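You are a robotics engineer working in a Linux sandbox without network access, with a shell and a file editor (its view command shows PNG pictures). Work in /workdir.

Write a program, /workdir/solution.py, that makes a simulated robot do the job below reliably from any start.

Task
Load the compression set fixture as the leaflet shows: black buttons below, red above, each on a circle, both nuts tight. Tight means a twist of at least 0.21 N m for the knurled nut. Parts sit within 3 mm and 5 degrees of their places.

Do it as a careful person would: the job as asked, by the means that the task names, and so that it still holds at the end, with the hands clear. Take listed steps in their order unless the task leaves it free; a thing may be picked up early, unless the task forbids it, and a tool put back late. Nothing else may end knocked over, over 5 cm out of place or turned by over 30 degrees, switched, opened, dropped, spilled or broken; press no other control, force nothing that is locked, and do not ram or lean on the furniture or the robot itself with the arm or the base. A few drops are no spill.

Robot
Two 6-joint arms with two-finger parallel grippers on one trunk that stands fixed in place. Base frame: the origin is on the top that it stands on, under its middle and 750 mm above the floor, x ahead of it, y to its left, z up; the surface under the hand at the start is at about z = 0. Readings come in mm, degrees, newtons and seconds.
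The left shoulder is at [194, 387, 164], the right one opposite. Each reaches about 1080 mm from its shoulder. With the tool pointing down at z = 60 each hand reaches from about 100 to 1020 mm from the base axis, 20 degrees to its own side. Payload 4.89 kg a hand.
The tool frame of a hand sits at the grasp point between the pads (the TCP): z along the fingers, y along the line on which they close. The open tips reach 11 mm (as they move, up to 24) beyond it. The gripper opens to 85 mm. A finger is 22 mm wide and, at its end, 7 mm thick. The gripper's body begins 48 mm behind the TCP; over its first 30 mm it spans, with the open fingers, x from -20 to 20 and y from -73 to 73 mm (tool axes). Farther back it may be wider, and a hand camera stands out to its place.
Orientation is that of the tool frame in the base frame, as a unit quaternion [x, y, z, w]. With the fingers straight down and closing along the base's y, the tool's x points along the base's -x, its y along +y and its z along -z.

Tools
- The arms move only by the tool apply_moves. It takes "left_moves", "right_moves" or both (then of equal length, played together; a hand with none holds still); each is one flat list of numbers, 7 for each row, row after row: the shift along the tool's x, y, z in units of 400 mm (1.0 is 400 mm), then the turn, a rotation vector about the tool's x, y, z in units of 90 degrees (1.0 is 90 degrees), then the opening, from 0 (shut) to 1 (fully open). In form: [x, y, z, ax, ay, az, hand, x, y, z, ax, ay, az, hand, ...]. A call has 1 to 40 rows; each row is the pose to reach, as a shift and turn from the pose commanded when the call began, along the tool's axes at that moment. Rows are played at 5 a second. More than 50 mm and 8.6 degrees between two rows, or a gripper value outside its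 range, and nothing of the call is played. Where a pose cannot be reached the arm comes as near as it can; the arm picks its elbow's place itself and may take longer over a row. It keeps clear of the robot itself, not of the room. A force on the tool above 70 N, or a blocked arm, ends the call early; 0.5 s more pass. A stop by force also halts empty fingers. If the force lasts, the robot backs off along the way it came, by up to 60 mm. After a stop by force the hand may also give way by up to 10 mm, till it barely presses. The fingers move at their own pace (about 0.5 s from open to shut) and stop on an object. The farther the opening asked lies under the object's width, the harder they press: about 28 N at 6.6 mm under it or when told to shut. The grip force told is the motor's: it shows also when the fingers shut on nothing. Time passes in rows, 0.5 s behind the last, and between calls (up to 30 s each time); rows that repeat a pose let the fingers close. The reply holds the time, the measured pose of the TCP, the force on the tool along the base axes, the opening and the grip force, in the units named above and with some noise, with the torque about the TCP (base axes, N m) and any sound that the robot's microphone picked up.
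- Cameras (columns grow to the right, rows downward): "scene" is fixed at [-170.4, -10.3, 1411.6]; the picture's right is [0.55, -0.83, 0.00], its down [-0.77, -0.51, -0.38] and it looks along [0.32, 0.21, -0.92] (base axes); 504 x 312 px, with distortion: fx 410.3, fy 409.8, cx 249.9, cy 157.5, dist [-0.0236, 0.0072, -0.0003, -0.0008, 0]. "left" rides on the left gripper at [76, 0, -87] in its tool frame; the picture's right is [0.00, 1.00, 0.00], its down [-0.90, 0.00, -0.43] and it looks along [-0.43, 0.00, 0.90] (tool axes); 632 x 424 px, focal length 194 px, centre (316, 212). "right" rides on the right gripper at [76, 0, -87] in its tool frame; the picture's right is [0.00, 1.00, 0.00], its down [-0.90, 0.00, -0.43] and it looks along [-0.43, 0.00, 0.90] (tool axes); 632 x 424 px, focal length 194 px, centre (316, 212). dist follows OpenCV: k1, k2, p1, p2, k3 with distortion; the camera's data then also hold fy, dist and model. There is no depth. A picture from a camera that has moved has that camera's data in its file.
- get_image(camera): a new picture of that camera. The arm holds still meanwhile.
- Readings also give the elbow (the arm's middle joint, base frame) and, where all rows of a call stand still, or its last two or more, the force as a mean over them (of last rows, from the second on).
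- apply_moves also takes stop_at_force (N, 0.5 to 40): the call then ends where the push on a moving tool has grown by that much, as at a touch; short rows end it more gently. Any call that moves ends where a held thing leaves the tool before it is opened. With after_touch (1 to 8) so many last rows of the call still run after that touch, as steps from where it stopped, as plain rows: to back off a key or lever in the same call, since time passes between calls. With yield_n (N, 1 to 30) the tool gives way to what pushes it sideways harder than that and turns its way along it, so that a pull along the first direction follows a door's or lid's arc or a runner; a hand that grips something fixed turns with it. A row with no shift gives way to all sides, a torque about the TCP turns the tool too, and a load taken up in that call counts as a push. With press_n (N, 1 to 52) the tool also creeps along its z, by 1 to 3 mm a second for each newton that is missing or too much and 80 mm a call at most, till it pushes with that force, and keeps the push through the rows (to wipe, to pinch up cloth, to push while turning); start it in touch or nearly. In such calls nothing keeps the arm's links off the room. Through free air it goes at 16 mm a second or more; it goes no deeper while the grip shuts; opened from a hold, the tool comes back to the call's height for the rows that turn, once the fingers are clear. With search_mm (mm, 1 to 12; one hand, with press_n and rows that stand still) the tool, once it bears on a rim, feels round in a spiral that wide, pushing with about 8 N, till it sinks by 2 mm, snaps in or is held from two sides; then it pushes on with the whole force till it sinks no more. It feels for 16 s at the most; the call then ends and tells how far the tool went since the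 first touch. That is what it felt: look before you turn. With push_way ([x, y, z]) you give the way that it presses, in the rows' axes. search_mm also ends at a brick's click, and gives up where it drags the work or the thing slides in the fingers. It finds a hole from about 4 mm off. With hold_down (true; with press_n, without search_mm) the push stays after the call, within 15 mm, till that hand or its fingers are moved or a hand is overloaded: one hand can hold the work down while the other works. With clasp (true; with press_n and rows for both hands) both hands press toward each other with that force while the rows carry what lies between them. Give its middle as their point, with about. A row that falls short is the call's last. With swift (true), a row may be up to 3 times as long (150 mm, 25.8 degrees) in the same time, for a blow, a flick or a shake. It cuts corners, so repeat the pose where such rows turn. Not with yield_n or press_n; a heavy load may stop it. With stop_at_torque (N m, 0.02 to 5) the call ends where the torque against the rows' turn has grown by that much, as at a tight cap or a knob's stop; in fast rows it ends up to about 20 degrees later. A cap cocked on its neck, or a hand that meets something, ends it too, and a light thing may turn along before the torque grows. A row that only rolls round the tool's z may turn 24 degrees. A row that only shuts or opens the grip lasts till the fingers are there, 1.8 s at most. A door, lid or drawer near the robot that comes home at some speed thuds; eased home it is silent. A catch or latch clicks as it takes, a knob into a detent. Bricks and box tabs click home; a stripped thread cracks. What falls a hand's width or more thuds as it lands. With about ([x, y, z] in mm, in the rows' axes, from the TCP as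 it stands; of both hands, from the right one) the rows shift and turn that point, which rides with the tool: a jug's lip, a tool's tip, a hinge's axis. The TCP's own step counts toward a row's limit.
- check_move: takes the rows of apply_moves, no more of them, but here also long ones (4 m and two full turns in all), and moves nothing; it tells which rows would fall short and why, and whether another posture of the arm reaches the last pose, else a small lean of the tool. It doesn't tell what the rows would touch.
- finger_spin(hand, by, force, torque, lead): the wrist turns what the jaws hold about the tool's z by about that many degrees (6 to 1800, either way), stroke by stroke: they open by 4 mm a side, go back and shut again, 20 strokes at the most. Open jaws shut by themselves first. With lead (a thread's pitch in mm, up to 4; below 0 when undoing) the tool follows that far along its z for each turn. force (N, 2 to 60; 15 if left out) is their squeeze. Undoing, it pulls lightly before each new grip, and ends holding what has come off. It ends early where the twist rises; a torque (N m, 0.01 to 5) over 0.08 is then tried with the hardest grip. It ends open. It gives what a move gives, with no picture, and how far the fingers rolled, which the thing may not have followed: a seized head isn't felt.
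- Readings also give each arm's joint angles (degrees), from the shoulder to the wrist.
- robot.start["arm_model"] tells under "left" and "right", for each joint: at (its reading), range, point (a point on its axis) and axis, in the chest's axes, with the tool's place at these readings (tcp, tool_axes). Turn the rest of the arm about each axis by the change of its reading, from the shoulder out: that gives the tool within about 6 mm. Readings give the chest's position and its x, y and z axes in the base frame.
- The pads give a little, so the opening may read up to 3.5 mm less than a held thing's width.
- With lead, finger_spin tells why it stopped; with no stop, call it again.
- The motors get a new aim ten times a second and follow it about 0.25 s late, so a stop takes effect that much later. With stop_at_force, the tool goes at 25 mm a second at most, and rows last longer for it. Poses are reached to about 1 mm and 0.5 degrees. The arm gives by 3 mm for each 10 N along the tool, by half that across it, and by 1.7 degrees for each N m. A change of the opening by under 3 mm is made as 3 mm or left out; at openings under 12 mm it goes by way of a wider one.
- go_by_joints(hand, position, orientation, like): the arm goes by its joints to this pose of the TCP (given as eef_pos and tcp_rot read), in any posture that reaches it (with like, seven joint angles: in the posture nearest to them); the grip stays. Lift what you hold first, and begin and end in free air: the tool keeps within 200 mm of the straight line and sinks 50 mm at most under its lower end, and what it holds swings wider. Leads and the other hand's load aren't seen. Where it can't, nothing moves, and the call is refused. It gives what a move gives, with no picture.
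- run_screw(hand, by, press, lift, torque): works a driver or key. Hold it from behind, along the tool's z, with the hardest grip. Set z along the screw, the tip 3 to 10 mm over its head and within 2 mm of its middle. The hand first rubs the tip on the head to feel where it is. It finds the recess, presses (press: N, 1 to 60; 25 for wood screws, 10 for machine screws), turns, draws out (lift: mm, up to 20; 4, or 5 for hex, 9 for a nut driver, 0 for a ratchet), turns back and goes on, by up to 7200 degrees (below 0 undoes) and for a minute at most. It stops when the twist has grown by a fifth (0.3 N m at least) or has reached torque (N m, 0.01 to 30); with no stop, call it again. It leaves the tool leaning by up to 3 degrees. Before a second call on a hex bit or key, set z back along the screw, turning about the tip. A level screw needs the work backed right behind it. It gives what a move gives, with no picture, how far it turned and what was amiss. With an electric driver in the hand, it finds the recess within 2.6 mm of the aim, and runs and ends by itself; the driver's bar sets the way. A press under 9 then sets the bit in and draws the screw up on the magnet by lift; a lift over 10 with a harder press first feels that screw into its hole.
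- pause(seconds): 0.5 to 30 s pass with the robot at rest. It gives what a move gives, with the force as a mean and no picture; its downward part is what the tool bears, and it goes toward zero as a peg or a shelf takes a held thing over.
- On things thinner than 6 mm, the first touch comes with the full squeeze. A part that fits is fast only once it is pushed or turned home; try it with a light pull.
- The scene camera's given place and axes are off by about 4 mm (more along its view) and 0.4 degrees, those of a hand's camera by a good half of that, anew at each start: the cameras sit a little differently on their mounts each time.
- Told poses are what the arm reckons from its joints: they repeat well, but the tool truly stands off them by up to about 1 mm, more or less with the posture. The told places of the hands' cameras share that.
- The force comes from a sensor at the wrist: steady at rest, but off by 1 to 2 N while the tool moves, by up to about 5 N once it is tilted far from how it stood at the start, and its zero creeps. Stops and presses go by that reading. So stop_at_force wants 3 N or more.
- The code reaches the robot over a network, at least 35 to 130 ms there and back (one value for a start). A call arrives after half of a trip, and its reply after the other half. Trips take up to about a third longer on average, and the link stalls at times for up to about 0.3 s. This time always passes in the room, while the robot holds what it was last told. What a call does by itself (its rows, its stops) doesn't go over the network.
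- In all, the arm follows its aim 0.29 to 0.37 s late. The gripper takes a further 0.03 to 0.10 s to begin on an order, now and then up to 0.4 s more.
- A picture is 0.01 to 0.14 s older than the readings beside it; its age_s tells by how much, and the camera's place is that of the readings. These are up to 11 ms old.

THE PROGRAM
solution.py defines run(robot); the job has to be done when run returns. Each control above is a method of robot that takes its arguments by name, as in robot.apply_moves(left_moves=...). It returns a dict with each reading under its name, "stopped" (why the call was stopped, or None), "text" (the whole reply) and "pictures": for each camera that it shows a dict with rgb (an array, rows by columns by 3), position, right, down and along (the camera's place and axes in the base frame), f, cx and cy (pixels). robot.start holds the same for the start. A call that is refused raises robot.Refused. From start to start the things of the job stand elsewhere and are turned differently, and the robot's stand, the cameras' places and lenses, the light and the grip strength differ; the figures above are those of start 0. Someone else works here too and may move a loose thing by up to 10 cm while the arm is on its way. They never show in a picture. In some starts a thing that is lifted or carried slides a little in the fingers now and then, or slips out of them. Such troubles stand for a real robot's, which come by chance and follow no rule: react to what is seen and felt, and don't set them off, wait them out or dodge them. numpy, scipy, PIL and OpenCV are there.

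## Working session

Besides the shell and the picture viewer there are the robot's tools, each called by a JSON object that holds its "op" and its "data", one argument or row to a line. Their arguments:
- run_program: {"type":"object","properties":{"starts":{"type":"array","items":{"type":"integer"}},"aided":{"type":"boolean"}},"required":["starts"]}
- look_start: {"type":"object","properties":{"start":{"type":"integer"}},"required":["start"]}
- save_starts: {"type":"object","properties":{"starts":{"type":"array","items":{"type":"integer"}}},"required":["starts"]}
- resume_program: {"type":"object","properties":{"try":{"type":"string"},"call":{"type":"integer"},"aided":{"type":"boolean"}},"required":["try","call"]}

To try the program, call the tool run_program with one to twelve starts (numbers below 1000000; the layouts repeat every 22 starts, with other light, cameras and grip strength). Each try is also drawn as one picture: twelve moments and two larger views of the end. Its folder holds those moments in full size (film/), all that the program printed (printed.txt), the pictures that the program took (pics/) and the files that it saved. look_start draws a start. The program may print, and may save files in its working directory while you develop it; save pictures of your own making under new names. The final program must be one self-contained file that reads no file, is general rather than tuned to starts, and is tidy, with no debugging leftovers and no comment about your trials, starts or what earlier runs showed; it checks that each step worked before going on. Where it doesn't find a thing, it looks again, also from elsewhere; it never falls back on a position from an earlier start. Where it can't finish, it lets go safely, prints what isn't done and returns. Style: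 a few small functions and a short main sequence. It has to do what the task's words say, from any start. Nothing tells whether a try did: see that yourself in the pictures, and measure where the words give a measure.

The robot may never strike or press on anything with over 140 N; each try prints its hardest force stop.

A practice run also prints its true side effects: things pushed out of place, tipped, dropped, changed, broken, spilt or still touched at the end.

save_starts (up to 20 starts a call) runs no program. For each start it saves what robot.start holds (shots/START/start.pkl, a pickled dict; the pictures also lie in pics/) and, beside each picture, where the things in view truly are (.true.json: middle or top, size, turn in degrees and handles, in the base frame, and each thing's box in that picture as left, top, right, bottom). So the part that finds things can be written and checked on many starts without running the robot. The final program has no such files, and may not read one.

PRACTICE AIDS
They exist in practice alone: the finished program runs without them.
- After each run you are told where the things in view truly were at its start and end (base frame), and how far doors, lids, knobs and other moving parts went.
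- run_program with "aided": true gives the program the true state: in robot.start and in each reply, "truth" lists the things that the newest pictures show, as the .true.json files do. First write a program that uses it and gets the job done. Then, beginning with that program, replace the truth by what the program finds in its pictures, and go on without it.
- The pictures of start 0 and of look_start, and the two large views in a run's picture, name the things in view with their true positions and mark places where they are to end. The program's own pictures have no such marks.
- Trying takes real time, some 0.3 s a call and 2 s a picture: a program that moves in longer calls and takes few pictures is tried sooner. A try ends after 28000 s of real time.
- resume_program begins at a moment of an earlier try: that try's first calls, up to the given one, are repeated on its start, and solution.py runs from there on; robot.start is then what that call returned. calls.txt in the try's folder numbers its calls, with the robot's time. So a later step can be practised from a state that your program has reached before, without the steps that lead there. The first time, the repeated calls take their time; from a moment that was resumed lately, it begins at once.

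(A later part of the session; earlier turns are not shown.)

```bash
cd /workdir && cat src/a_vision.py
```

```text
"""Loads the compression set fixture: rings, black buttons, platen, rings, red buttons, platen, nuts.

Lengths are in mm and angles in degrees, in the base frame unless a comment says otherwise.
"""
from collections import Counter
from contextlib import suppress
from dataclasses import dataclass
from functools import cache, partial
from itertools import chain, combinations, islice, product

import cv2
import numpy as np
from scipy import ndimage
from scipy.spatial.transform import Rotation

# ---------------------------------------------------------------- the kit

# Tubes and shells belong to the neighbouring kit; they are known so as not to pass for rings and nuts.
WIDTH = {"ring": 24.0, "black": 29.0, "red": 29.0, "nut": 32.0, "platen": 50.0, "base": 80.0,
         "stud": 10.0, "rest": 96.0, "tube": 19.0, "shell": 36.0}
HEIGHT = {"ring": 9.4, "black": 12.5, "red": 12.5, "nut": 18.0, "platen": 8.0, "base": 17.0,
          "stud": 68.0, "rest": 14.0, "tube": 24.0, "shell": 24.0}
LENGTH = {"platen": 188.0, "base": 200.0, "rest": 112.0}
BUTTONS = ("black", "red")
KNURL = (6.0, 17.0)  # from where to where a nut has its full width
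CIRCLES, CIRCLE_RADIUS = (-40.0, 0.0, 40.0), 16.15
STUDS, PITCH = (-76.0, 76.0), 1.5
LEAFLET_WIDTH, LEAFLET_DEPTH, LEAFLET_HEIGHT, LEAFLET_SLOPE = 420.0, 193.0, 265.0, 63.0
UP = np.array([0.0, 0.0, 1.0])


@dataclass(eq=False)
class Thing:
    """A part, given by the middle of its underside; a leaflet, by the middle of its front edge."""
    kind: str
    foot: np.ndarray
    yaw: float = 0.0
    score: float = 1.0

    @property
    def top(self):
        return self.foot + HEIGHT[self.kind] * UP

    def moved(self, shift):
        return Thing(self.kind, self.foot + shift, self.yaw)


def direction(yaw):
    a = np.radians(yaw)
    return np.stack([np.cos(a), np.sin(a), 0 * a], -1)


def bearing(v):
    return np.degrees(np.arctan2(v[..., 1], v[..., 0]))


def wrap(angle, period=360):
    return (angle + period / 2) % period - period / 2


def flat(v):
    return np.hypot(v[..., 0], v[..., 1])


def turn(rotvec):
    return Rotation.from_rotvec(rotvec, degrees=True).as_matrix()


# ---------------------------------------------------------------- pictures

class View:
    """A hand camera's picture; mount is the camera's correction (shift, turn) in its own axes.

    The camera's place is reckoned from the TCP, so that what it sees shares the arm's own error.
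    """
    FINGER_ROW, FROM_TCP = 228, np.array([0.0, -31.2, -111.2])

    def __init__(self, picture, tcp, opening, mount):
        self.picture, self.tcp, self.opening = picture, tcp, opening
        self.remount(mount)
        r, g, b = np.moveaxis(picture["rgb"].astype(np.float32) + 12, -1, 0)
        table = [np.median(c[:self.FINGER_ROW]) for c in (r, g, r / g, g / b)]
        self.grey = (r + g + b) / (3 * table[1])
        self.yellow = np.log(g / b / table[3])
        redness = np.log(r / g / table[2])
        dark = np.clip(1.6 * (0.85 - r / table[0]), 0, 1) * np.clip(2 - 5 * np.maximum(redness, self.yellow), 0, 1)
        brass = np.clip(2.2 * self.yellow, 0, 1) * np.clip(2.5 - 6 * redness, 0, 1)
        self.likeness = {"black": dark, "nut": dark, "shell": dark, "ring": brass, "tube": brass,
                         "red": np.clip(1.4 * redness, 0, 1)}

    def remount(self, mount):
        axes = np.column_stack([self.picture[k] for k in ("right", "down", "along")])
        self.eye = self.tcp + axes @ (self.FROM_TCP + mount[:3])
        self.axes = axes @ turn(mount[3:])

    def pixels(self, points):
        q = (points - self.eye) @ self.axes
        centre = np.array([self.picture["cx"], self.picture["cy"]]) - 0.5
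        return q[..., :2] / np.maximum(q[..., 2:], 1) * self.picture["f"] + centre

    def sample(self, image, points):
        uv = self.pixels(points)
        return ndimage.map_coordinates(image, [uv[..., 1], uv[..., 0]], order=1, mode="nearest")

    def shows(self, points):
        """Whether points lie in the part of the picture that the fingers leave free."""
        u, v = np.moveaxis(self.pixels(points), -1, 0)
        side = abs(u - self.picture["cx"])
        free = self.FINGER_ROW + 0.55 * np.maximum(side - 100, 0) + 90 * (side < 0.75 * self.opening - 8)
        return (side < self.picture["cx"] - 2) & (v > 1) & (v < free)

    def grid(self, z, step):
        """A level grid of points under the camera."""
        half = 1.3 * max(self.eye[2] - z, 150)
        span = np.arange(-half, half, step)
        x, y = np.meshgrid(self.eye[0] + span, self.eye[1] + span, indexing="ij")
        return np.stack([x, y, np.full_like(x, z)], -1)

    def pixel_size(self, point):
        return np.linalg.norm(point - self.eye) / self.picture["f"]


def peaks(score, size, least):
    found = np.argwhere((score == ndimage.maximum_filter(score, size)) & (score > least))
    return sorted(map(tuple, found), key=lambda at: -score[at])


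def trace(view, image, points, normals, reach, line=False, axis=UP):
    """Looks along the normals for a falling edge or a dark line.

    Gives each offset, its contrast, and how the offset changes with a shift of its point.
    """
    steps = np.linspace(-reach, reach, 41)
    pitch, pixel = steps[1] - steps[0], view.pixel_size(points.mean(0))
    profile = view.sample(image, points[:, None] + steps[:, None] * normals[:, None])
    sigma = 0.7 * pixel / pitch
    response = ndimage.gaussian_filter1d(profile - profile.mean(1, keepdims=True), sigma,
                                         order=2 if line else 1, mode="nearest")
    response *= sigma ** 2 / profile.mean(1, keepdims=True) if line else -sigma
    best = response[:, 1:-1].argmax(1) + 1
    low, mid, high = (response[np.arange(len(best)), best + k] for k in (-1, 0, 1))
    offset = steps[best] + pitch * np.clip(0.5 * (high - low) / np.maximum(2 * mid - low - high, 1e-9), -1, 1)
    slope = np.cross(np.cross(axis, normals), points - view.eye)
    return offset, mid, slope / np.sum(slope * normals, 1, keepdims=True)


def robust_solve(rows, values, spread, noise, prior=0.0):
    """Least squares that ignores outliers; the unknowns are expected within spread of prior."""
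    x = np.zeros(rows.shape[1])
    stiffness = (noise / np.asarray(spread, float)) ** 2
    for scale in (8, 4, 2, 1, 1, 1):
        weighted = rows.T / (1 + ((rows @ x - values) / (scale * noise)) ** 2) ** 2
        x = np.linalg.solve(weighted @ rows + np.diag(stiffness), weighted @ values + stiffness * prior)
    return x, np.abs(rows @ x - values)


def merge(things, distance):
    """Joins sightings of the same thing: the best one gives the place, and their scores add up."""
    joined = []
    for thing in sorted(things, key=lambda t: -t.score):
        twin = next((t for t in joined if t.kind == thing.kind and flat(t.foot - thing.foot) < distance), None)
        if twin:
            twin.score += thing.score
        else:
            joined.append(thing)
    return [t for t in joined if not any(o.score > t.score and flat(o.foot - t.foot) < distance for o in joined)]


# ---------------------------------------------------------------- round parts

def fit_round(view, kind, foot):
    """Fits the outline of an upright part near foot; gives None unless it looks like its kind."""
    normals = direction(np.arange(0, 360, 7.5))
    pixel = view.pixel_size(foot)
    radius = WIDTH[kind] / 2 - 0.4 * pixel  # the bright table bleeds over an edge
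    low, high = KNURL if kind == "nut" else (0, HEIGHT[kind])
    for reach in (8, 4, 1.5 + 1.5 * pixel):
        points = foot + radius * normals
        points[:, 2] += np.where(np.sum((points - view.eye) * normals, 1) > 0, high, low)
        offset, contrast, _ = trace(view, view.likeness[kind], points, normals, reach)
        seen = (contrast > 0.025) & view.shows(points)
        x, miss = robust_solve(np.c_[normals[:, :2], np.ones(len(normals))][seen], offset[seen], [9, 9, 0.3], 0.5)
        foot = foot + [x[0], x[1], 0]
    support = np.sum(miss < 0.4 + 0.4 * pixel) / len(normals)
    thing = Thing(kind, foot, score=(support - 0.5) / pixel / (1 + x[2] ** 2))
    thing.score *= face_match(view, thing)
    return thing if support > 0.68 and abs(x[2]) < 0.6 + 0.25 * pixel and thing.score > 0 else None


def face_match(view, thing):
    """From 0 to 1: all parts have a broad face, and buttons carry white lettering unless turned over."""
    def face(image, radii):
        return view.sample(image, thing.top + np.array(radii)[:, None, None] * direction(np.arange(0, 360, 15)))

    rim = np.array([0.7, 0.8]) * WIDTH[thing.kind] / 2
    lettering = np.percentile(face(view.grey, [2, 4, 6, 8]), 85) - np.median(face(view.grey, rim))
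    filled = np.percentile(face(view.likeness[thing.kind], rim), 30)
    if thing.kind == "black":
        return (filled > 0.3) * (1 if lettering > 0.3 else 0.4)
    if thing.kind == "nut":
        return filled > 0.3 and lettering < 0.3
    return filled > 0.15


def find_rounds(view, z=0.0):
    """All buttons, rings and nuts that the picture shows standing at height z."""
    step, found = 2.0, []
    grid = view.grid(z + 7, step)
    shown = view.shows(grid)
    for kind, image in view.likeness.items():
        plan, sigma = view.sample(image, grid), WIDTH[kind] / 3.5 / step
        blob = ndimage.gaussian_filter(plan, sigma) - ndimage.gaussian_filter(plan, 1.6 * sigma)
        for at in peaks(blob * shown, 7, 0.03 if kind == "ring" else 0.08)[:30]:
            found.append(fit_round(view, kind, grid[at] - 7 * UP))
    return merge([t for t in found if t], 12)


# ---------------------------------------------------------------- base and platens

def trace_circles(view, middle, axes, reach):
    """Measures the three printed circles against a plate's pose: points, offsets, slopes."""
    normals = np.tile(direction(np.arange(0, 360, 6)), (3, 1)) @ axes.T
    points = middle + np.repeat(CIRCLES, 60)[:, None] * axes[:, 0] + CIRCLE_RADIUS * normals
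    offset, contrast, slope = trace(view, view.grey, points, normals, reach, line=True, axis=axes[:, 2])
    seen = contrast > 0.008
    return points[seen], offset[seen], slope[seen]


def rigid_rows(points, slope, pivot):
    return np.c_[slope, np.radians(np.cross(points - pivot, slope))]


def fit_circles(view, middle, axes, lift=0.01, lean=0.001, reaches=(3.5, 2.5, 2.5)):
    """Refines a plate's pose; lift and lean are how freely it may rise and tilt. Also gives the share seen."""
    for reach in reaches:
        points, offset, slope = trace_circles(view, middle, axes, reach)
        x, miss = robust_solve(rigid_rows(points, slope, middle), offset, [5, 5, lift, lean, lean, 5], 0.3)
        middle, axes = middle + x[:3], turn(x[3:]) @ axes
    return middle, axes, np.sum(miss < 0.45 * view.pixel_size(middle)) / 180


def side_contrast(view, middle, axes, kind):
    """How clearly a plate's two long edges show where they would be for that kind."""
    along = middle + np.linspace(-90, 90, 37)[:, None] * axes[:, 0]
    total = 0
    for side in (-axes[:, 1], axes[:, 1]):
        inner, outer = (along + (WIDTH[kind] / 2 + d) * side for d in (-2, 2))
        total += np.median(sum(abs(view.sample(i, inner) - view.sample(i, outer)) for i in (view.grey, view.yellow)))
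    return total


def find_plates(view, z=20.0):
    """The bare base and platens with their tops near height z, by their rows of three circles."""
    grid = view.grid(z, 1.0)
    plan = np.log(view.sample(view.grey, grid))
    lines = np.clip(cv2.morphologyEx(cv2.GaussianBlur(plan, (0, 0), 0.7), cv2.MORPH_BLACKHAT, np.ones((6, 6))), 0, 0.1)
    gap = np.abs(np.hypot(*np.mgrid[-22:23, -22:23]) - CIRCLE_RADIUS)
    on, off = gap < 1.2, (gap > 3) & (gap < 5.5)
    score = cv2.filter2D(lines, -1, on / on.sum() - off / off.sum()) * view.shows(grid)
    centres = np.array([grid[at] for at in peaks(score, 21, 0.02)[:30]]).reshape(-1, 3)
    found = []
    for i, j in np.argwhere(np.triu(np.abs(flat(centres[:, None] - centres) - 2 * CIRCLES[2]) < 5)):
        middle, axes = (centres[i] + centres[j]) / 2, turn(bearing(centres[j] - centres[i]) * UP)
        middle, axes, support = fit_circles(view, middle, axes, lift=5, lean=2)
        if support > 0.7:
            kind = max(("base", "platen"), key=lambda k: side_contrast(view, middle, axes, k))
            found.append(Thing(kind, middle - HEIGHT[kind] * UP, bearing(axes[:, 0]), support / view.pixel_size(middle)))
    return merge(found, 25)


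def adjust_camera(views, plate):
    """Solves for the camera's mount and a plate's place together, from pictures at several yaws."""
    mount, middle, yaw = np.zeros(6), plate.top, plate.yaw
    for reach in (7, 5, 3, 2.5, 2.5):
        rows, offsets = [], []
        for view in views:
            view.remount(mount)
            points, offset, slope = trace_circles(view, middle, turn(yaw * UP), reach)
            camera = -rigid_rows(points, slope, view.eye) @ np.kron(np.eye(2), view.axes)
            rows.append(np.c_[camera, rigid_rows(points, slope, middle)[:, [0, 1, 5]]])
            offsets.append(offset)
        x, miss = robust_solve(np.vstack(rows), np.hstack(offsets), [0.7] * 3 + [0.1] * 3 + [9] * 3, 0.3,
                               np.r_[-mount, 0, 0, 0])
        mount, middle, yaw = mount + x[:6], middle + [x[6], x[7], 0], yaw + x[8]
    found = Thing(plate.kind, middle - HEIGHT[plate.kind] * UP, yaw)
    return (mount, found) if np.sum(miss < 0.45) > 90 * len(views) else None


# ---------------------------------------------------------------- the table

TABLE_STEP = 3.0
TABLE = np.stack(np.meshgrid(np.arange(0, 660, TABLE_STEP), np.arange(-600, 900, TABLE_STEP), [0.0],
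                             indexing="ij"), -1)[:, :, 0]


def find_leaflets(views):
    """The standing leaflets, by the long straight edge where the yellowish table meets white card."""
    votes, count = 0, 0
    for view in views:
        near, far = TABLE - [7, 0, 0], TABLE + [4, 0, 0]
        paler = view.sample(view.yellow, near) - view.sample(view.yellow, far)
        plain = (view.sample(view.grey, far) > 0.5) & (view.sample(view.yellow, near) < 0.2)
        shown = view.shows(far) & view.shows(near)
        votes, count = votes + shown * (np.clip(paler / 0.06, -1, 1) * plain - 0.4), count + shown
    edge = (votes / np.maximum(count, 1)).astype(np.float32)
    yaws = np.arange(-20, 20.1, 1.0)
    offsets = np.moveaxis(np.mgrid[-30:31, -75:76, 0:1], 0, -1)[:, :, 0] * TABLE_STEP
    scores = []
    for yaw in yaws:
        line = np.exp(-(offsets @ direction(yaw) / 4) ** 2) * (abs(offsets @ direction(yaw + 90)) < LEAFLET_WIDTH / 2)
        scores.append(cv2.filter2D(edge, -1, line / line.sum(), borderType=cv2.BORDER_CONSTANT))
    best, which = np.max(scores, 0), np.argmax(scores, 0)
    found = merge([Thing("leaflet", TABLE[at], yaws[which[at]], best[at]) for at in peaks(best, 31, 0.17)], 300)
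    return [align_sides(views, leaflet) for leaflet in found]


def align_sides(views, leaflet):
    """Shifts a leaflet along its front edge to where its two sloping sides show."""
    across, slope = direction(leaflet.yaw + 90), np.radians(LEAFLET_SLOPE)
    rising = np.cos(slope) * direction(leaflet.yaw) + np.sin(slope) * UP
    shifts, total = np.arange(-60, 60.0), 0
    for side in (-across, across):
        edge = leaflet.foot + LEAFLET_WIDTH / 2 * side + np.arange(5, 280, 8)[:, None] * rising
        edges = edge + shifts[:, None, None] * across
        for view in views:
            step = abs(view.sample(view.grey, edges + 2 * side) - view.sample(view.grey, edges - 2 * side))
            tint = view.sample(view.yellow, edges + 3 * side) - view.sample(view.yellow, edges - 3 * side)
            total += np.sum((np.minimum(step, 0.08) + np.clip(tint, -0.1, 0.1)) * view.shows(edge), 1)
    return Thing("leaflet", leaflet.foot + shifts[np.argmax(total)] * across, leaflet.yaw, leaflet.score)


def find_clutter(views, parts):
    """For each cell of the table, the distance to the nearest thing on it that is not one of parts."""
    least = np.full(TABLE.shape[:2], 2.0)
    for view in views:
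        odd = view.sample(np.max(list(view.likeness.values()), 0), TABLE + 6 * UP)
        least = np.where(view.shows(TABLE + 6 * UP) & (flat(TABLE - view.eye) < view.eye[2]), np.minimum(least, odd), least)
    taken = (least > 0.5) & (least < 2)
    for part in parts:
        taken &= flat(TABLE - part.foot) > WIDTH[part.kind] / 2 + 9
    return ndimage.distance_transform_edt(~ndimage.binary_opening(taken, np.ones((2, 2)))) * TABLE_STEP
```

```bash
cd /workdir && cat src/z_dev.py exp_head2.py exp_a.py exp_b.py tr.py tn.py lg.py ed.py; ls runs
```

```text
# ================= development harness (not part of the final program) =================
import pickle as _pk, time as _tm, traceback as _tb, functools as _ft
np.set_printoptions(suppress=True, precision=2, linewidth=220)
TRACED = 'survey calibrate adjust_camera fetch deliver thread_on start_nut stroke_angle inspect hover park set_aside look_closely search regroup see_fixture see_held_platen lower draw_out reaches work_nut run_down nip_up stand_back'.split()
_L = []; _P = []; _depth = [0]
def _say(*a):
    _L.append('  ' * _depth[0] + ' '.join(str(x) for x in a))
def _fmt(x):
    if isinstance(x, Thing): return f"{x.kind}{x.foot.round(2)}y{x.yaw:.1f}"
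    if isinstance(x, Arm): return x.hand
    if isinstance(x, (Workplace, View)): return ''
    if isinstance(x, np.ndarray): return str(x.round(2)) if x.size <= 9 else f'arr{x.shape}'
    if isinstance(x, (list, tuple)): return '(' + ','.join(_fmt(y) for y in x) + ')' if len(x) < 5 else f'list{len(x)}'
    if isinstance(x, float): return f'{x:.2f}'
    return str(x)
_stack = []
def _trace(name):
    if name not in globals(): return
    f = globals()[name]
    @_ft.wraps(f)
    def g(*a, **k):
        n = len(_L); _say('>', name, *[_fmt(x) for x in a]); _depth[0] += 1; _stack.append((name, [_pk.loads(_pk.dumps(x.__dict__)) if isinstance(x, Thing) else x if isinstance(x,(tuple,str,np.ndarray)) else None for x in a]))
        try: r = f(*a, **k)
        except Trouble as e:
            if not getattr(e,'told',0): _say('!! TROUBLE', e); e.told = 1
            raise
        finally: _depth[0] -= 1; _stack.pop()
        if name == 'see_fixture' and r: r0 = r; r = a[0].base
        if name == 'see_held_platen' and a[0].held.kind == 'platen': _say('held', a[0].held_foot, Rotation.from_matrix(a[0].axes @ a[0].held_axes).as_euler('ZYX', degrees=True))
        if len(_L) == n + 1:
            if name == 'park' and r: _L.pop()
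            else: _L[-1] += ' -> ' + _fmt(r)
        else: _say('<', name, _fmt(r))
        return bool(r) if name == 'see_fixture' else r
    globals()[name] = g
for _n in TRACED: _trace(_n)
class _Spy:
    def __init__(s, r): s.r = r; s.start = r.start; s.Refused = r.Refused; s.n = 0; s.t = r.start['time']; s.place = None; s.last = dict(r.start)
    def __getattr__(s, name):
        def call(**k):
            s.n += 1
            try: o = getattr(s.r, name)(**k)
            except s.Refused as e:
                _say(f'#{s.n}', name, 'REFUSED', e); raise
            if name == 'finger_spin' and not hasattr(_Spy, 'k'): _Spy.k = 1; _say([(a, b) for a, b in o.items() if not a.startswith(('left', 'right', 'text', 'pictures', 'truth','chest'))])
            if o.get('truth'): s.truth = o['truth']
            h = k.get('hand') or k.get('camera') or ('left' if 'left_moves' in k else 'right')
            opt = {a: b for a, b in k.items() if not a.endswith('_moves')}
            if name == 'get_image':
                arm = [a for a in s.place.arms if a.hand == h][0]; p = dict(o['pictures'][h]); p['rgb'] = cv2.imencode('.png', p['rgb'])[1]
                _P.append(dict(n=s.n, hand=h, pic=p, truth=o.get('truth'), pose=arm.pose, gap=arm.gap, mount=arm.mount, stack=list(_stack), loaded=len(s.place.loaded),
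                               held=arm.held and (arm.held.kind, arm.held_foot, arm.held_axes), base=s.place.base and dict(s.place.base.__dict__)))
                _say(f'#{s.n} pic', len(_P) - 1, *([(t['centre'], t['yaw']) for t in o.get('truth') or [] if 'nut' in t['name'] or 'base' in t['name']] if len(s.place.loaded) > 12 else []))
            elif name == 'check_move':
                if 'short' in o['text']: _say(f'#{s.n} check', o['text'][:20], o['text'][o['text'].find('(row'):][:90])
            else:
                s.t = o['time']; e = Rotation.from_matrix(Rotation.from_quat(o[h + '_tcp_rot']).as_matrix() @ DOWN).as_euler('ZYX', degrees=True)
                _say(f'#{s.n} t{s.t:.0f}', name if name != 'apply_moves' else f"{h[0]}{len(k[h + '_moves']) // 7}", opt or '', o[h + '_eef_pos'], e.round(1), 'F', o[h + '_contact_force'], 'T', o[h + '_ft_torque'], 'w', o[h + '_opening'], o[h + '_grip_force'], 
                     *[l.replace('; the commanded pose is now the measured one','').replace('the force on the tool changed by as much as was asked','force') for l in o['text'].split('\n') if not l.startswith(('time', 'left_', 'right_', 'chest', 'left j', 'right j')) and l.strip()])
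            return o
        return call
_run = run; _init = Workplace.__init__
def run(robot):
    spy = _Spy(robot); t0 = _tm.time()
    def init(self, r): _init(self, r); spy.place = self
    Workplace.__init__ = init
    try: _run(spy)
    except Exception: _say(_tb.format_exc()); print(_tb.format_exc()[-600:])
    finally:
        print(f'loaded {len(spy.place.loaded)} sim {spy.t:.0f}s calls {spy.n} pics {len(_P)} real {_tm.time() - t0:.0f}s')
        open('log.txt', 'w').write('\n'.join(_L) + '\n'); _pk.dump(_P, open('pics.pkl', 'wb'))


def rebuild(robot):
    place = Workplace(robot); place.loaded = list(STACK); place.furniture = []
    for arm in place.arms:
        arm.parked = np.abs(arm.pose[:3] - PARK[arm.hand][:3]).max() < 10
    arm = place.working_arm(); arm.opening = 43
    arm.look(); robot.r.get_image(camera='scene'); arm.set_jaws(43); T = robot.truth; b = [t for t in T if t['name'] == 'fixture base'][0]
    place.base = Thing("base", np.r_[b['centre'][:2], 0.0], b['yaw'])
    nuts = sorted([Thing("nut", np.r_[t['centre'][:2], t['centre'][2] - 9.0]) for t in T if 'nut' in t['name']], key=lambda n: (n.foot - place.base.foot) @ direction(b['yaw']))
    snap(place, 'start', False)
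    return place, nuts


def snap(place, label='', look=True):
    T = place.arms[0].robot.truth; b = [x for x in T if x['name'] == 'fixture base']
    if not b: return print(label, 'base unseen')
    c = np.array(b[0]['centre']); R = turn(b[0]['yaw'] * UP).T; o = []
    for x in T:
        q = R @ (np.array(x['centre']) - c); k = x['name'].split()[-1][0]
        if k in 'bn' and x is not b[0] and abs(q[0]) < 100 and abs(q[1]) < 40: o.append((k, x['centre'][2] > 33, round(q[0]), f"{q[0]:.0f},{q[1]:.0f}" if k == 'b' else f"n{x['centre'][2]:.0f}@{x['yaw']:.0f}"))
    print(f"t{place.arms[0].robot.t:.0f} {label:10}", ' '.join(x[3] for x in sorted(o)))


def wait(place, n=2, s=30):
    for _ in range(n):
        place.arms[0].robot.pause(seconds=s); snap(place, 'pause')


def at_nut(place, nut):
    arm, pose = hover_at_nut(place, nut); place.tries.clear()
    pose = grasp_pose(nut, pose[3], lean_of(pose), tips=5)
    reach_down(arm, pose)
    return arm, pose


def run(robot):
    place, (minus, plus) = rebuild(robot)
    for nut, was, label in ((plus, False, '+'), (minus, False, '-'), (plus, True, '+'), (minus, True, '-')):
        r = work_nut(place, nut, was); snap(place, f'{label} {r}'); wait(place)


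def run(robot):
    place, (minus, plus) = rebuild(robot)
    for nut, by in ((plus, 90), (minus, 60)):
        arm, pose = at_nut(place, nut); arm.set_jaws(24)
        arm.play(screwing(arm.pose, nut.foot, by)); snap(place, f'turn {arm.twist}'); arm.release(); arm.go(pose)
        if nut is plus: withdraw(arm)
    arm.set_jaws(24); robot.pause(seconds=30); snap(place, 'hold'); arm.release()
    for _ in range(8): arm.set_jaws(24); arm.release()
    snap(place, 'regrips')
    for _ in range(3): arm.stroke(screwing(pose, nut.foot, 150), 5); snap(place, 'stroke')
    for _ in range(2): t = nip_up(arm, nut); arm.release(); arm.go(pose); snap(place, f'nip {t:.2f}')
    for _ in range(2):
        r = robot.finger_spin(hand=arm.hand, by=150, lead=1.5, torque=0.3); arm.read(r); snap(place, f"spin {r.get('fingers rolled')} {r['stopped']}")
import pickle,sys,glob,numpy as np
# tr.py RUN : truth of things near the fixture, when they change
P=pickle.load(open(glob.glob(f'runs/{sys.argv[1]}*')[0]+'/pics.pkl','rb')); seen=set()
for i,p in enumerate(P):
    T=p['truth'] or []; b=[t for t in T if t['name']=='fixture base']
    if not b: continue
    c=np.array(b[0]['centre']); a=np.radians(b[0]['yaw']); R=np.array([[np.cos(a),np.sin(a)],[-np.sin(a),np.cos(a)]]); out=[]
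    for t in T:
        q=R@(np.array(t['centre'])-c)[:2]
        if t is not b[0] and abs(q[0])<100 and abs(q[1])<40 and t['centre'][2]<85 and (len(sys.argv)<3 or sys.argv[2] in t['name']):
            out.append((t['centre'][2],round(q[0]),f"{t['name'].split()[-1][0]}({q[0]:.0f},{q[1]:.0f},{t['centre'][2]:.0f}{'/'+str(t['tilt']) if t['tilt'] else ''})"))
    s=' '.join(o[2] for o in sorted(out))
    if s not in seen: print(i,'#',p['n'],p['loaded'],c[:2],s)
    seen.add(s)
import pickle,sys,glob,re,numpy as np
# tn.py RUN : tightening phase, truth per picture and twists per visit
d=glob.glob(f'runs/{sys.argv[1]}*')[0]; P=pickle.load(open(d+'/pics.pkl','rb')); L=open(d+'/log.txt').read().split('\n'); on=False; nip=False; t=0
for l in L:
    s=l.strip(); on=on or s.startswith('> work_nut')
    if not on: continue
    m=re.match(r'#\d+ t(\d+)',s)
    if m: t=int(m[1])
    m=re.match(r'#(\d+) pic (\d+)',s)
    if m:
        p=P[int(m[2])]; T=p['truth'] or []; b=[x for x in T if x['name']=='fixture base']
        if not b: continue
        c=np.array(b[0]['centre']); a=np.radians(b[0]['yaw']); R=np.array([[np.cos(a),np.sin(a)],[-np.sin(a),np.cos(a)]]); o=[]
        for x in T:
            q=R@(np.array(x['centre'])-c)[:2]; k=x['name'].split()[-1][0]
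            if k in 'bn' and x is not b[0] and abs(q[0])<100 and abs(q[1])<40: o.append((k,x['centre'][2]>33,round(q[0]),f"{q[0]:.0f},{q[1]:.0f}" if k=='b' else f"n{x['centre'][2]:.0f}@{x['yaw']:.0f}"))
        side=R@(p['pose'][:2]-c[:2])
        print(f"\n#{m[1]} t{t} {p['hand'][0]}{'+' if side[0]>0 else '-'}",' '.join(x[3] for x in sorted(o)),end=' | ')
    if s.startswith('> nip_up'): nip=True
    if s.startswith('< nip_up'): nip=False
    if "stop_at_torque" in s: print('Q' if 'torque grew' in s else 's',end='')
    m=re.search(r'T \[\S+ \S+ (\S+)\]',s)
    if nip and m: print(f" {round(float(m[1])*100)}",end='')
print()
import sys,re,glob
# lg.py RUN from to : compact log lines
L=open(glob.glob(f'runs/{sys.argv[1]}*')[0]+'/log.txt').read().split('\n')
for i in range(int(sys.argv[2])-1,min(int(sys.argv[3]),len(L))):
    s=re.sub(r' +',' ',L[i].strip())
    for a,b in(("'stop_at_force': ","F"),("'stop_at_torque': ","Q"),("stopped in row","STOP"),(" (left hand)",""),(" (right hand)",""),("the torque against the turn grew by as much as was asked","torque"),(", ",",")): s=s.replace(a,b)
    print(i+1,s[:int(sys.argv[4]) if len(sys.argv)>4 else 170])
A,B,C,D,Z=['src/'+n+'.py' for n in('a_vision','b_motion','c_arm','d_job','z_dev')]
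def sub(f,a,b):
    s=open(f).read(); assert s.count(a)==1,(f,a,s.count(a)); open(f,'w').write(s.replace(a,b))
def fn(f,name,new):
    """replace a top-level function"""
    import re
    s=open(f).read(); m=re.search(r'^def %s\(.*?\n(?=\n\n\S|\Z)'%name,s,re.S|re.M); assert m,name
    open(f,'w').write(s[:m.start()]+new.strip('\n')+'\n'+s[m.end():])
003_start0
004_start0
005_start0
005_start1
005_start10
005_start2
005_start3
005_start4
005_start5
005_start6
005_start7
005_start8
005_start9
006_start11
006_start12
006_start13
006_start14
006_start15
006_start16
006_start17
006_start18
006_start19
006_start20
006_start21
007_start0
008_start0
009_start0
009_start10
009_start16
009_start2
009_start21
009_start5
010_start21
011_start21
012_start0
012_start1
013_start1
014_start0
015_start0
016_start8
017_start23
017_start30
018_start25
018_start29
018_start45
018_start52
019_start52
020_start52
```

```bash
cd /workdir && for r in 018_start52 018_start25; do echo == $r; python3 tn.py $r; done; cat runs/019_start52/printed.txt | head -30; cat runs/020_start52/printed.txt | head -30
```

```text
== 018_start52

#469 t685 r- -39,-0 0,0 40,1 -39,-0 0,0 40,-0 n75@-138 n74@58 | sssssssssss -2 2 4 1 4 3 4 3 5 3 5
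#503 t813 r+ -39,-0 0,0 40,1 -39,-1 0,0 40,-0 n68@21 n74@58 | ssssQ 0 2 3 3 4 4 4 6 2 4 4
#532 t888 r- -39,-0 0,0 40,-0 -39,-1 -0,-1 40,-1 n68@21 n71@27 | s -3 1 -2 -1 3 1 1 0 3 2 1
#556 t924 r+ -39,-0 0,0 40,-0 -39,-1 -0,-1 40,-1 n68@-153 n71@27 | sssssss 0 3 2 3 2 1 2 2 1 3 4
#586 t1016 r- -39,-0 0,1 40,1 -39,-0 0,0 40,-0 n68@-153 n67@57 | s 1 2 2 2 2 3 0 3 0 -1 4
#610 t1055 r+ -39,-0 0,0 40,1 -39,-0 0,0 40,-0 n67@30 n67@57 | s 0 9 8 18 24 11 16 27 21 10 12
#634 t1091 r- -39,-0 0,1 40,-0 -35,-2 1,-0 40,-0 n67@32 n66@-63 | s 5 27 2 12 6 0 -6 -9 7 9 9
#658 t1128 r+ -41,1 0,1 40,-1 -32,-4 8,-3 40,-0 n67@-32 n66@-59 |  -1 0 -9 -12 23 22 34 24 24 17 7
#680 t1154 r- -42,2 0,2 40,-0 -26,-5 12,-4 41,1 n67@-13 n66@-61 |  -6 7 -3 5 24 24 24 40
== 018_start25

#446 t735 l- -40,0 0,0 40,-1 -40,0 0,0 40,-1 n75@-66 n74@177 | ssssssssssssssss 5 1 -1 3 4 5 1 3 4 5 4
#485 t882 l+ -40,1 0,0 40,-0 -40,1 0,0 40,-0 n74@178 | sssssssssss -1 4 0 2 5 -2 5 5 4 6 6
#519 t1016 l- -40,1 0,0 40,-1 -40,0 0,0 41,-1 n69@103 n68@6 | s 6 3 4 5 4 5 6 5 4 5 5
#543 t1054 l+ -40,1 0,0 40,-1 -39,0 0,0 41,-1 n68@6 | s 4 3 2 5 5 2 5 6 4 6 5
#567 t1092 l- -40,0 0,0 40,-1 -39,0 0,0 41,-1 n68@-29 n67@-166 | s 0 4 -2 6 0 0 4 0 4 0 7
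#591 t1129 l+ -40,0 0,0 40,-1 -39,0 0,0 41,-1 n67@-166 | s 5 2 10 6 12 10 15 15 19 17 22
#615 t1167 l- -40,0 -0,1 40,1 -39,0 -0,1 41,1 n67@-158 n66@18 | s 5 10 8 15 15 15 18 13 17 13 6
#639 t1205 l+ -40,1 0,1 40,-0 -39,1 0,1 41,-0 n66@19 | s 6 33 15 14 16 23 12 1 8 18 37
#663 t1244 l- -40,1 -1,0 40,-0 -39,1 0,1 41,-0 n67@90 n66@16 | s 0 20 29 28 24 18 17 17 17 16 15
#687 t1282 l+ -40,1 0,0 40,-0 -39,1 0,1 41,-0 n66@16 |  2 30 30 29 18 20 15 9 3 17 32
#709 t1310 l- -40,0 -1,-0 40,1 -39,0 -0,1 41,1 n67@39 n66@16 | s 6 23 16 12 10 7 2 3 22 24 25
#733 t1348 l+ -39,0 0,0 40,-0 -39,1 0,1 41,-0 n66@16 |  18 29 16 16 22 13 15 5 1 7 37
#755 t1376 l- -38,-2 0,0 40,1 -39,0 -0,1 41,1 n67@36 n66@16 | s 8 20 18 24 22 10 16 -6 10 2 -1
#779 t1416 l+ -36,-1 0,0 40,-0 -38,1 0,1 41,-0 n66@17 |  27 17 21 -4 4 4 14 -2 -8 16 27
#801 t1443 l- -35,-3 0,0 40,1 -38,1 0,0 41,1 n67@37 n66@17 | s 4 19 28 18 7 19 5 10 11 -4 10
#825 t1480 l+ -35,-2 -1,0 40,-1 -38,3 0,0 41,-0 n66@17 | s 19 23 17 21 17 10 8 7 -4 1 28
#849 t1518 l- -35,-3 -1,-1 40,-0 -38,3 0,0 41,1 n67@30 n66@17 |  24 12 29 27 15 13 13 14 11 3 -1
#871 t1546 l+ -35,-3 -1,-1 39,-0 -38,4 -1,-0 41,1 n66@17 | s 16 33 22 19 23 10 15 2 0 14 19
#899 t1598 r- -35,-2 -1,-1 39,-0 -38,5 -1,-0 41,-0 n67@30 n66@17 | s -2 14 -3 7 -2 -2 16 24 21 23 17
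#923 t1638 r+ -36,-1 -1,-1 39,-0 -38,6 -1,-0 41,1 n67@28 n66@17 |  5 6 3 -1 17 27 25 24 16 6 3
t1055 start      -39,-0 0,0 40,1 0,0 40,-0 n67@30 n67@57
t1087 + False    -39,-0 0,0 40,-0 -0,-1 40,-0 n67@33 n66@-53
t1118 pause      -39,-0 0,0 40,-0 -0,-1 40,-0 n67@33 n66@-53
t1149 pause      -39,-0 0,0 40,-0 -0,-1 40,-0 n67@33 n66@-53
t1186 - True     -42,2 0,0 40,-0 -0,-1 40,-0 n67@-46 n66@-51
t1217 pause      -42,2 0,0 40,-0 -0,-1 40,-0 n67@-46 n66@-51
t1247 pause      -42,2 0,0 40,-0 -0,-1 40,-0 n67@-46 n66@-51
t1263 + True     -41,3 0,0 40,-0 -0,-1 40,-0 n67@-46 n66@-51
t1294 pause      -41,3 0,0 40,-0 -0,-1 40,-0 n67@-46 n66@-51
t1325 pause      -41,3 0,0 40,-0 -0,-1 40,-0 n67@-46 n66@-51
t1346 - True     -43,5 0,0 40,-0 1,-1 40,-0 n67@-47 n66@-51
t1376 pause      -43,5 0,0 40,-0 1,-1 40,-0 n67@-47 n66@-51
t1407 pause      -43,5 0,0 40,-0 1,-1 40,-0 n67@-47 n66@-51
loaded 14 sim 1407s calls 102 pics 17 real 661s
t1057 start      n67@30 n67@57
t1066 turn 0.0   n67@30 n66@-33
t1085 turn 0.1   n67@-29 n66@-29
t1122 hold       n67@-29 n66@-29
t1153 regrips    n67@-29 n66@-28
t1162 stroke     n66@-95 n66@-28
t1171 stroke     n66@-95 n66@-28
t1180 stroke     n66@-97 n66@-28
t1190 nip 0.50   n66@-98 n66@-28
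t1201 nip 0.49   n66@-99 n66@-28
t1213 spin 0.0 the twist at the wrist rose to the torque asked for n66@-99 n66@-28
t1225 spin 0.0 the twist at the wrist rose to the torque asked for n66@-100 n66@-28
loaded 14 sim 1225s calls 56 pics 1 real 656s
```

```bash
cd /workdir && ls runs/018_start52 runs/020_start52; grep -n "#610" runs/018_start52/log.txt | head; python3 lg.py 018_start52 $(grep -n "#610 " runs/018_start52/log.txt | cut -d: -f1) 2000 150 | head -100
```

```text
runs/018_start52:
calls.txt
film
film.png
log.txt
pics
pics.pkl
printed.txt
solution.py

runs/020_start52:
calls.txt
film
film.png
log.txt
pics
pics.pkl
printed.txt
solution.py
915:  #610 pic 88 ([138.0, 193.0, 34.0], 13.0) ([64.0, 176.0, 67.0], 30.0) ([212.0, 210.0, 67.0], 57.0)
915 #610 pic 88 ([138.0,193.0,34.0],13.0) ([64.0,176.0,67.0],30.0) ([212.0,210.0,67.0],57.0)
916 > stroke_angle right nut[212.03 209.94 59.12]y-167.1 [212.03 209.94 87.6 147.87 0. 0. ] -> 150
917 #615 t1057 r4 [212.6,210.2,113.5] [148.1 0.1 0.1] F [-0.3,0.2,0.2] T [-0.03,-0.08,-0.01] w 42.4 0.1
918 #616 t1059 r8 {F8} [211.3,209.1,87.5] [148.1 -0.3 -0.4] F [-0.3,0.2,0.9] T [0.0,-0.06,-0.01] w 42.4 0.1
919 > run_down right nut[212.03 209.94 59.12]y-167.1 [212.03 209.94 87.6 147.87 0. 0. ] 150
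920 #617 t1069 r40 {Q0.2} [212.4,210.3,87.6] [147.7 0. 0.1] F [-0.2,0.1,0.3] T [-0.02,-0.04,0.01] w 43.2 0.0
921 #618 t1070 r3 [212.4,210.3,87.7] [147.6 0. 0.1] F [-0.3,0.3,-0.1] T [-0.04,-0.07,-0.01] w 43.2 0.0
922 < run_down None
923 > nip_up right nut[212.03 209.94 58.5 ]y-167.1
924 #619 t1072 r4 [212.4,210.1,87.1] [148.1 -0. 0.3] F [0.0,1.8,0.6] T [-0.12,-0.04,0.0] w 31.3 33.6
925 #620 t1073 r3 [212.3,210.1,87.1] [145.1 0.1 0.2] F [-0.2,3.0,0.2] T [-0.26,0.05,0.09] w 30.8 33.2
926 #621 t1074 r3 [212.2,210.2,87.1] [142.1 -0.1 0.1] F [-1.7,-0.9,1.8] T [-0.02,-0.06,0.08] w 30.8 33.3
927 #622 t1076 r3 [212.2,210.2,87.1] [139.1 -0.1 0.3] F [0.0,0.0,0.8] T [0.02,-0.01,0.18] w 31.3 33.2
928 #623 t1077 r3 [212.1,210.2,87.0] [136.2 -0.2 0.4] F [-1.2,-0.4,1.1] T [0.05,-0.26,0.24] w 31.3 33.3
929 #624 t1078 r3 [212.1,210.0,87.1] [133.3 -0.1 0. ] F [-3.5,2.1,0.7] T [-0.13,0.2,0.11] w 31.3 33.4
930 #625 t1080 r3 [212.7,209.7,86.9] [129.9 -0.2 0.2] F [-1.9,3.6,0.2] T [-0.13,0.1,0.16] w 31.6 34.9
931 #626 t1081 r3 [212.7,209.7,86.9] [127.1 0.4 0.2] F [-0.2,-0.3,0.7] T [-0.18,0.05,0.27] w 31.6 34.7
932 #627 t1082 r3 [212.7,209.8,86.9] [124. -0.3 0.4] F [-2.7,-0.6,1.2] T [0.09,-0.28,0.21] w 31.6 34.9
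933 #628 t1083 r3 [212.4,210.1,86.8] [121. 0.4 0.2] F [1.2,0.5,0.9] T [0.0,-0.08,0.1] w 32.1 34.9
934 #629 t1085 r3 [212.4,210.0,86.9] [118.2 -0.4 0.2] F [0.7,2.0,0.3] T [-0.02,-0.04,0.12] w 32.1 35.2
935 < nip_up 0.28
936 #630 t1086 r4 [212.4,210.0,86.9] [117.5 -0.4 0.2] F [-0.3,0.0,0.0] T [0.0,-0.06,-0.02] w 43.2 0.2
937 #631 t1088 r4 [212.3,209.7,167.5] [117.5 -0.4 0.2] F [-0.3,0.6,-0.1] T [-0.08,-0.08,-0.02] w 43.2 0.1
938 < work_nut True
939 > work_nut nut[ 63.71 176.77 57.88]y-167.1 False
940 > hover right list8
941 #633 t1091 r10 [64.4,175.9,162.5] [163.2 0.2 -0.1] F [0.1,0.5,-0.1] T [-0.05,-0.01,0.0] w 43.2 0.1
942 < hover [ 63.71 176.77 82.85 162.87 0. 0. ]
943 #634 pic 89 ([138.0,193.0,34.0],13.0) ([64.0,176.0,67.0],32.0) ([212.0,210.0,66.0],-63.0)
944 > stroke_angle right nut[ 63.65 176.27 57.88]y-167.1 [ 63.65 176.27 86.35 162.87 0. 0. ] -> 150
945 #639 t1093 r4 [63.1,176.3,112.8] [162.8 0. 0.2] F [-0.2,-0.2,0.6] T [0.04,-0.04,0.01] w 43.2 0.0
946 #640 t1096 r8 {F8} [63.5,176.7,86.3] [162.8 0.1 0.3] F [-0.6,0.4,0.5] T [-0.03,-0.1,0.01] w 43.2 0.0
947 > run_down right nut[ 63.65 176.27 57.88]y-167.1 [ 63.65 176.27 86.35 162.87 0. 0. ] 150
948 #641 t1105 r40 {Q0.2} [63.9,176.1,85.7] [162.9 -0.3 -0.3] F [-0.5,0.2,0.2] T [-0.04,-0.1,0.0] w 43.2 0.1
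949 #642 t1106 r3 [63.9,176.2,85.7] [162.9 0.2 -0.1] F [-0.6,0.4,0.0] T [-0.05,-0.11,-0.01] w 43.2 0.1
950 < run_down None
951 > nip_up right nut[ 63.65 176.27 57.5 ]y-167.1
952 #643 t1108 r4 [63.9,175.9,85.8] [163.1 0.1 0.1] F [0.5,1.6,0.2] T [-0.08,0.0,0.05] w 31.6 33.8
953 #644 t1109 r3 [63.8,175.9,85.7] [160.4 0.1 0.1] F [-0.2,1.1,0.5] T [-0.21,0.02,0.27] w 31.6 34.5
954 #645 t1111 r3 [63.9,175.7,85.9] [156.8 0.2 -0.2] F [-0.4,0.6,0.2] T [-0.13,-0.02,0.02] w 32.1 35.0
955 #646 t1113 r3 [64.0,175.7,86.0] [154.2 0.1 0.1] F [-0.6,-1.3,0.0] T [-0.09,-0.05,0.12] w 32.1 34.9
956 #647 t1114 r3 [63.5,175.9,86.1] [151. 0.4 0.2] F [1.5,-2.3,0.3] T [-0.15,-0.08,0.06] w 32.1 34.2
957 #648 t1115 r3 [63.4,176.1,86.2] [148.1 -0.2 0.4] F [-1.7,-3.2,-0.2] T [-0.03,-0.1,0.0] w 31.6 34.2
958 #649 t1117 r3 [63.7,175.8,86.2] [144.8 0.1 -0. ] F [-1.6,-3.4,0.4] T [-0.21,0.05,-0.06] w 31.6 33.8
959 #650 t1118 r3 [63.6,175.9,86.0] [142.1 0.1 0.1] F [-2.0,-4.8,3.4] T [-0.16,0.01,-0.09] w 31.3 33.0
960 #651 t1119 r3 [63.9,175.8,86.0] [139.5 0.1 0.1] F [-1.0,-5.0,1.9] T [0.04,-0.22,0.07] w 30.8 32.3
961 #652 t1120 r3 [63.8,175.9,85.8] [136.2 0.1 0.1] F [-1.3,-5.6,4.4] T [-0.18,0.1,0.09] w 30.8 32.7
962 #653 t1122 r3 [63.8,175.9,85.7] [133.1 0.3 0.2] F [-1.7,-1.2,2.9] T [-0.22,0.02,0.09] w 30.8 33.0
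963 < nip_up 0.28
964 #654 t1124 r4 [63.8,175.7,83.7] [132.6 0.2 -0.3] F [0.1,0.7,0.8] T [-0.09,0.0,0.0] w 42.4 0.1
965 #655 t1126 r4 [64.1,176.0,164.4] [132.6 0.1 -0. ] F [-0.1,0.6,-0.3] T [-0.08,-0.04,0.0] w 42.4 0.1
966 < work_nut True
967 > work_nut nut[212.03 209.94 58.5 ]y-167.1 True
968 > hover right list8
969 #657 t1128 r7 [212.2,209.7,163.1] [147.7 -0.1 -0.3] F [-0.3,0.4,0.4] T [-0.07,-0.08,0.01] w 42.4 0.1
970 < hover [212.03 209.94 83.47 147.87 0. 0. ]
971 #658 pic 90 ([138.0,193.0,34.0],13.0) ([64.0,176.0,67.0],-32.0) ([212.0,210.0,66.0],-59.0)
972 > stroke_angle right nut[212.36 210.15 58.5 ]y-167.1 [212.36 210.15 86.97 147.87 0. 0. ] -> 150
973 #663 t1130 r4 [212.7,210.1,112.6] [148.2 -0.1 0.1] F [-0.6,0.6,0.6] T [-0.09,-0.1,-0.02] w 42.4 0.0
974 #664 t1133 r8 {F8} [212.3,210.4,87.1] [147.7 -0.2 0.3] F [-0.6,0.3,0.7] T [-0.01,-0.11,0.02] w 42.4 0.0
975 > nip_up right nut[212.36 210.15 58.5 ]y-167.1
976 #665 t1134 r4 [212.1,210.1,87.1] [147.6 -0.2 0.3] F [-0.8,0.2,1.3] T [-0.16,0.0,-0.01] w 32.1 34.2
977 #666 t1136 r3 [212.1,210.2,86.9] [144.7 -0.1 0.4] F [0.9,3.6,0.6] T [-0.28,-0.01,0.0] w 31.6 33.5
978 #667 t1137 r3 [211.9,210.1,86.8] [141.2 -0.1 -0.2] F [-1.3,-0.4,4.2] T [-0.11,-0.02,-0.09] w 31.6 33.0
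979 #668 t1138 r3 [212.0,210.3,86.9] [139.1 -0.1 0.4] F [-1.0,-1.0,0.7] T [0.1,-0.19,-0.12] w 31.3 31.9
980 #669 t1140 r3 [212.0,210.1,87.1] [135.7 -0.1 0.4] F [0.6,1.8,0.1] T [-0.2,0.05,0.23] w 31.3 32.1
981 #670 t1141 r3 [211.9,210.2,87.2] [133. -0.1 0.4] F [-0.6,-0.4,2.0] T [0.03,-0.13,0.22] w 31.3 32.1
982 #671 t1142 r3 [211.8,210.2,87.2] [129.3 -0.3 -0. ] F [-0.2,1.1,0.6] T [-0.02,-0.24,0.34] w 31.6 33.1
983 #672 t1144 r3 [212.2,210.1,87.1] [126.6 -0.3 0.5] F [-2.6,0.8,2.5] T [-0.1,0.09,0.24] w 31.6 33.5
984 #673 t1145 r3 [212.1,210.1,87.0] [123.5 0.1 0.4] F [-3.1,-3.9,4.5] T [-0.01,0.0,0.24] w 32.1 33.5
985 #674 t1146 r3 [212.2,210.1,87.0] [120.7 -0.5 0.1] F [-3.0,-1.7,0.1] T [-0.08,-0.06,0.17] w 32.1 34.7
986 #675 t1147 r3 [212.1,210.3,86.9] [117.5 0.2 0.1] F [-3.0,-1.7,0.4] T [0.08,-0.33,0.07] w 32.1 34.7
987 < nip_up 0.32
988 #676 t1149 r4 [212.6,210.9,87.2] [117.3 0.2 0.3] F [-0.6,0.6,0.1] T [-0.07,-0.12,0.02] w 43.2 0.1
989 #677 t1151 r4 [212.6,211.0,167.0] [117.3 0.2 0.3] F [-0.3,0.6,-0.5] T [-0.09,-0.07,-0.03] w 43.2 0.1
990 < work_nut True
991 > work_nut nut[ 63.65 176.27 57.5 ]y-167.1 True
992 > hover right list8
993 #679 t1154 r10 [64.0,176.2,162.7] [162.9 0. 0. ] F [-0.3,0.4,0.0] T [-0.03,-0.05,0.0] w 43.2 0.1
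994 < hover [ 63.65 176.27 82.47 162.87 0. 0. ]
995 #680 pic 91 ([138.0,192.0,34.0],13.0) ([64.0,175.0,67.0],-13.0) ([212.0,209.0,66.0],-61.0)
996 > stroke_angle right nut[ 63.56 176.34 57.5 ]y-167.1 [ 63.56 176.34 85.97 162.87 0. 0. ] -> 150
997 #685 t1156 r4 [63.4,176.9,112.0] [162.9 0. 0. ] F [-0.3,0.8,0.8] T [-0.1,-0.08,0.01] w 43.2 0.0
998 #686 t1158 r8 {F8} [62.9,176.2,85.6] [162.9 0. 0. ] F [-0.8,0.6,0.7] T [-0.07,-0.13,0.01] w 43.2 0.0
999 > nip_up right nut[ 63.56 176.34 57.5 ]y-167.1
1000 #687 t1160 r4 [62.9,176.0,85.8] [162.9 0. 0.2] F [-3.1,-5.0,2.5] T [-0.06,-0.08,-0.06] w 32.1 34.1
1001 #688 t1161 r3 [63.4,175.8,85.8] [159.9 0.1 -0. ] F [-0.6,-3.2,1.4] T [-0.22,-0.04,0.07] w 31.6 33.7
1002 #689 t1162 r3 [62.9,176.1,85.8] [156.7 0.1 -0. ] F [0.2,-3.2,2.0] T [0.05,-0.18,-0.03] w 31.3 33.8
1003 #690 t1164 r3 [62.7,176.3,85.8] [154.2 -0. 0.4] F [-1.3,1.8,0.0] T [0.26,-0.16,0.05] w 31.3 32.2
1004 #691 t1165 r3 [62.8,176.4,85.8] [150.9 -0.2 0.3] F [0.0,2.2,0.4] T [0.01,-0.11,0.24] w 30.8 31.9
1005 #692 t1166 r3 [62.8,176.5,85.8] [148.1 -0.2 0.2] F [-0.8,-0.2,1.4] T [-0.04,-0.04,0.24] w 31.3 31.3
1006 #693 t1168 r3 [62.9,176.5,85.8] [144.8 0.2 0.2] F [-3.2,1.5,0.2] T [0.17,-0.24,0.24] w 31.3 32.6
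1007 #694 t1169 r3 [63.2,176.2,85.8] [142.2 0.1 0.1] F [0.7,3.4,0.4] T [0.19,-0.25,0.4] w 31.3 33.0
1008 < nip_up 0.39
1009 #695 t1170 r4 [63.1,175.7,85.5] [141.1 0.1 0.1] F [-0.9,0.7,0.2] T [-0.09,-0.16,0.01] w 42.9 0.1
1010 #696 t1172 r4 [62.8,175.8,165.2] [141.1 0.1 0.1] F [-0.3,0.2,0.0] T [-0.02,-0.08,0.0] w 42.9 0.0
1011 < work_nut True
1012 > stand_back
1013 #697 t1174 r4 [62.8,175.8,165.2] [141.1 0.1 0.1] F [-0.9,0.2,0.0] T [-0.03,-0.15,-0.02] w 53.7 0.0
1014 #698 t1175 r3 [63.0,175.9,170.2] [141.1 0.1 0.1] F [-0.7,0.2,-0.4] T [-0.01,-0.13,0.0] w 53.7 0.1
```

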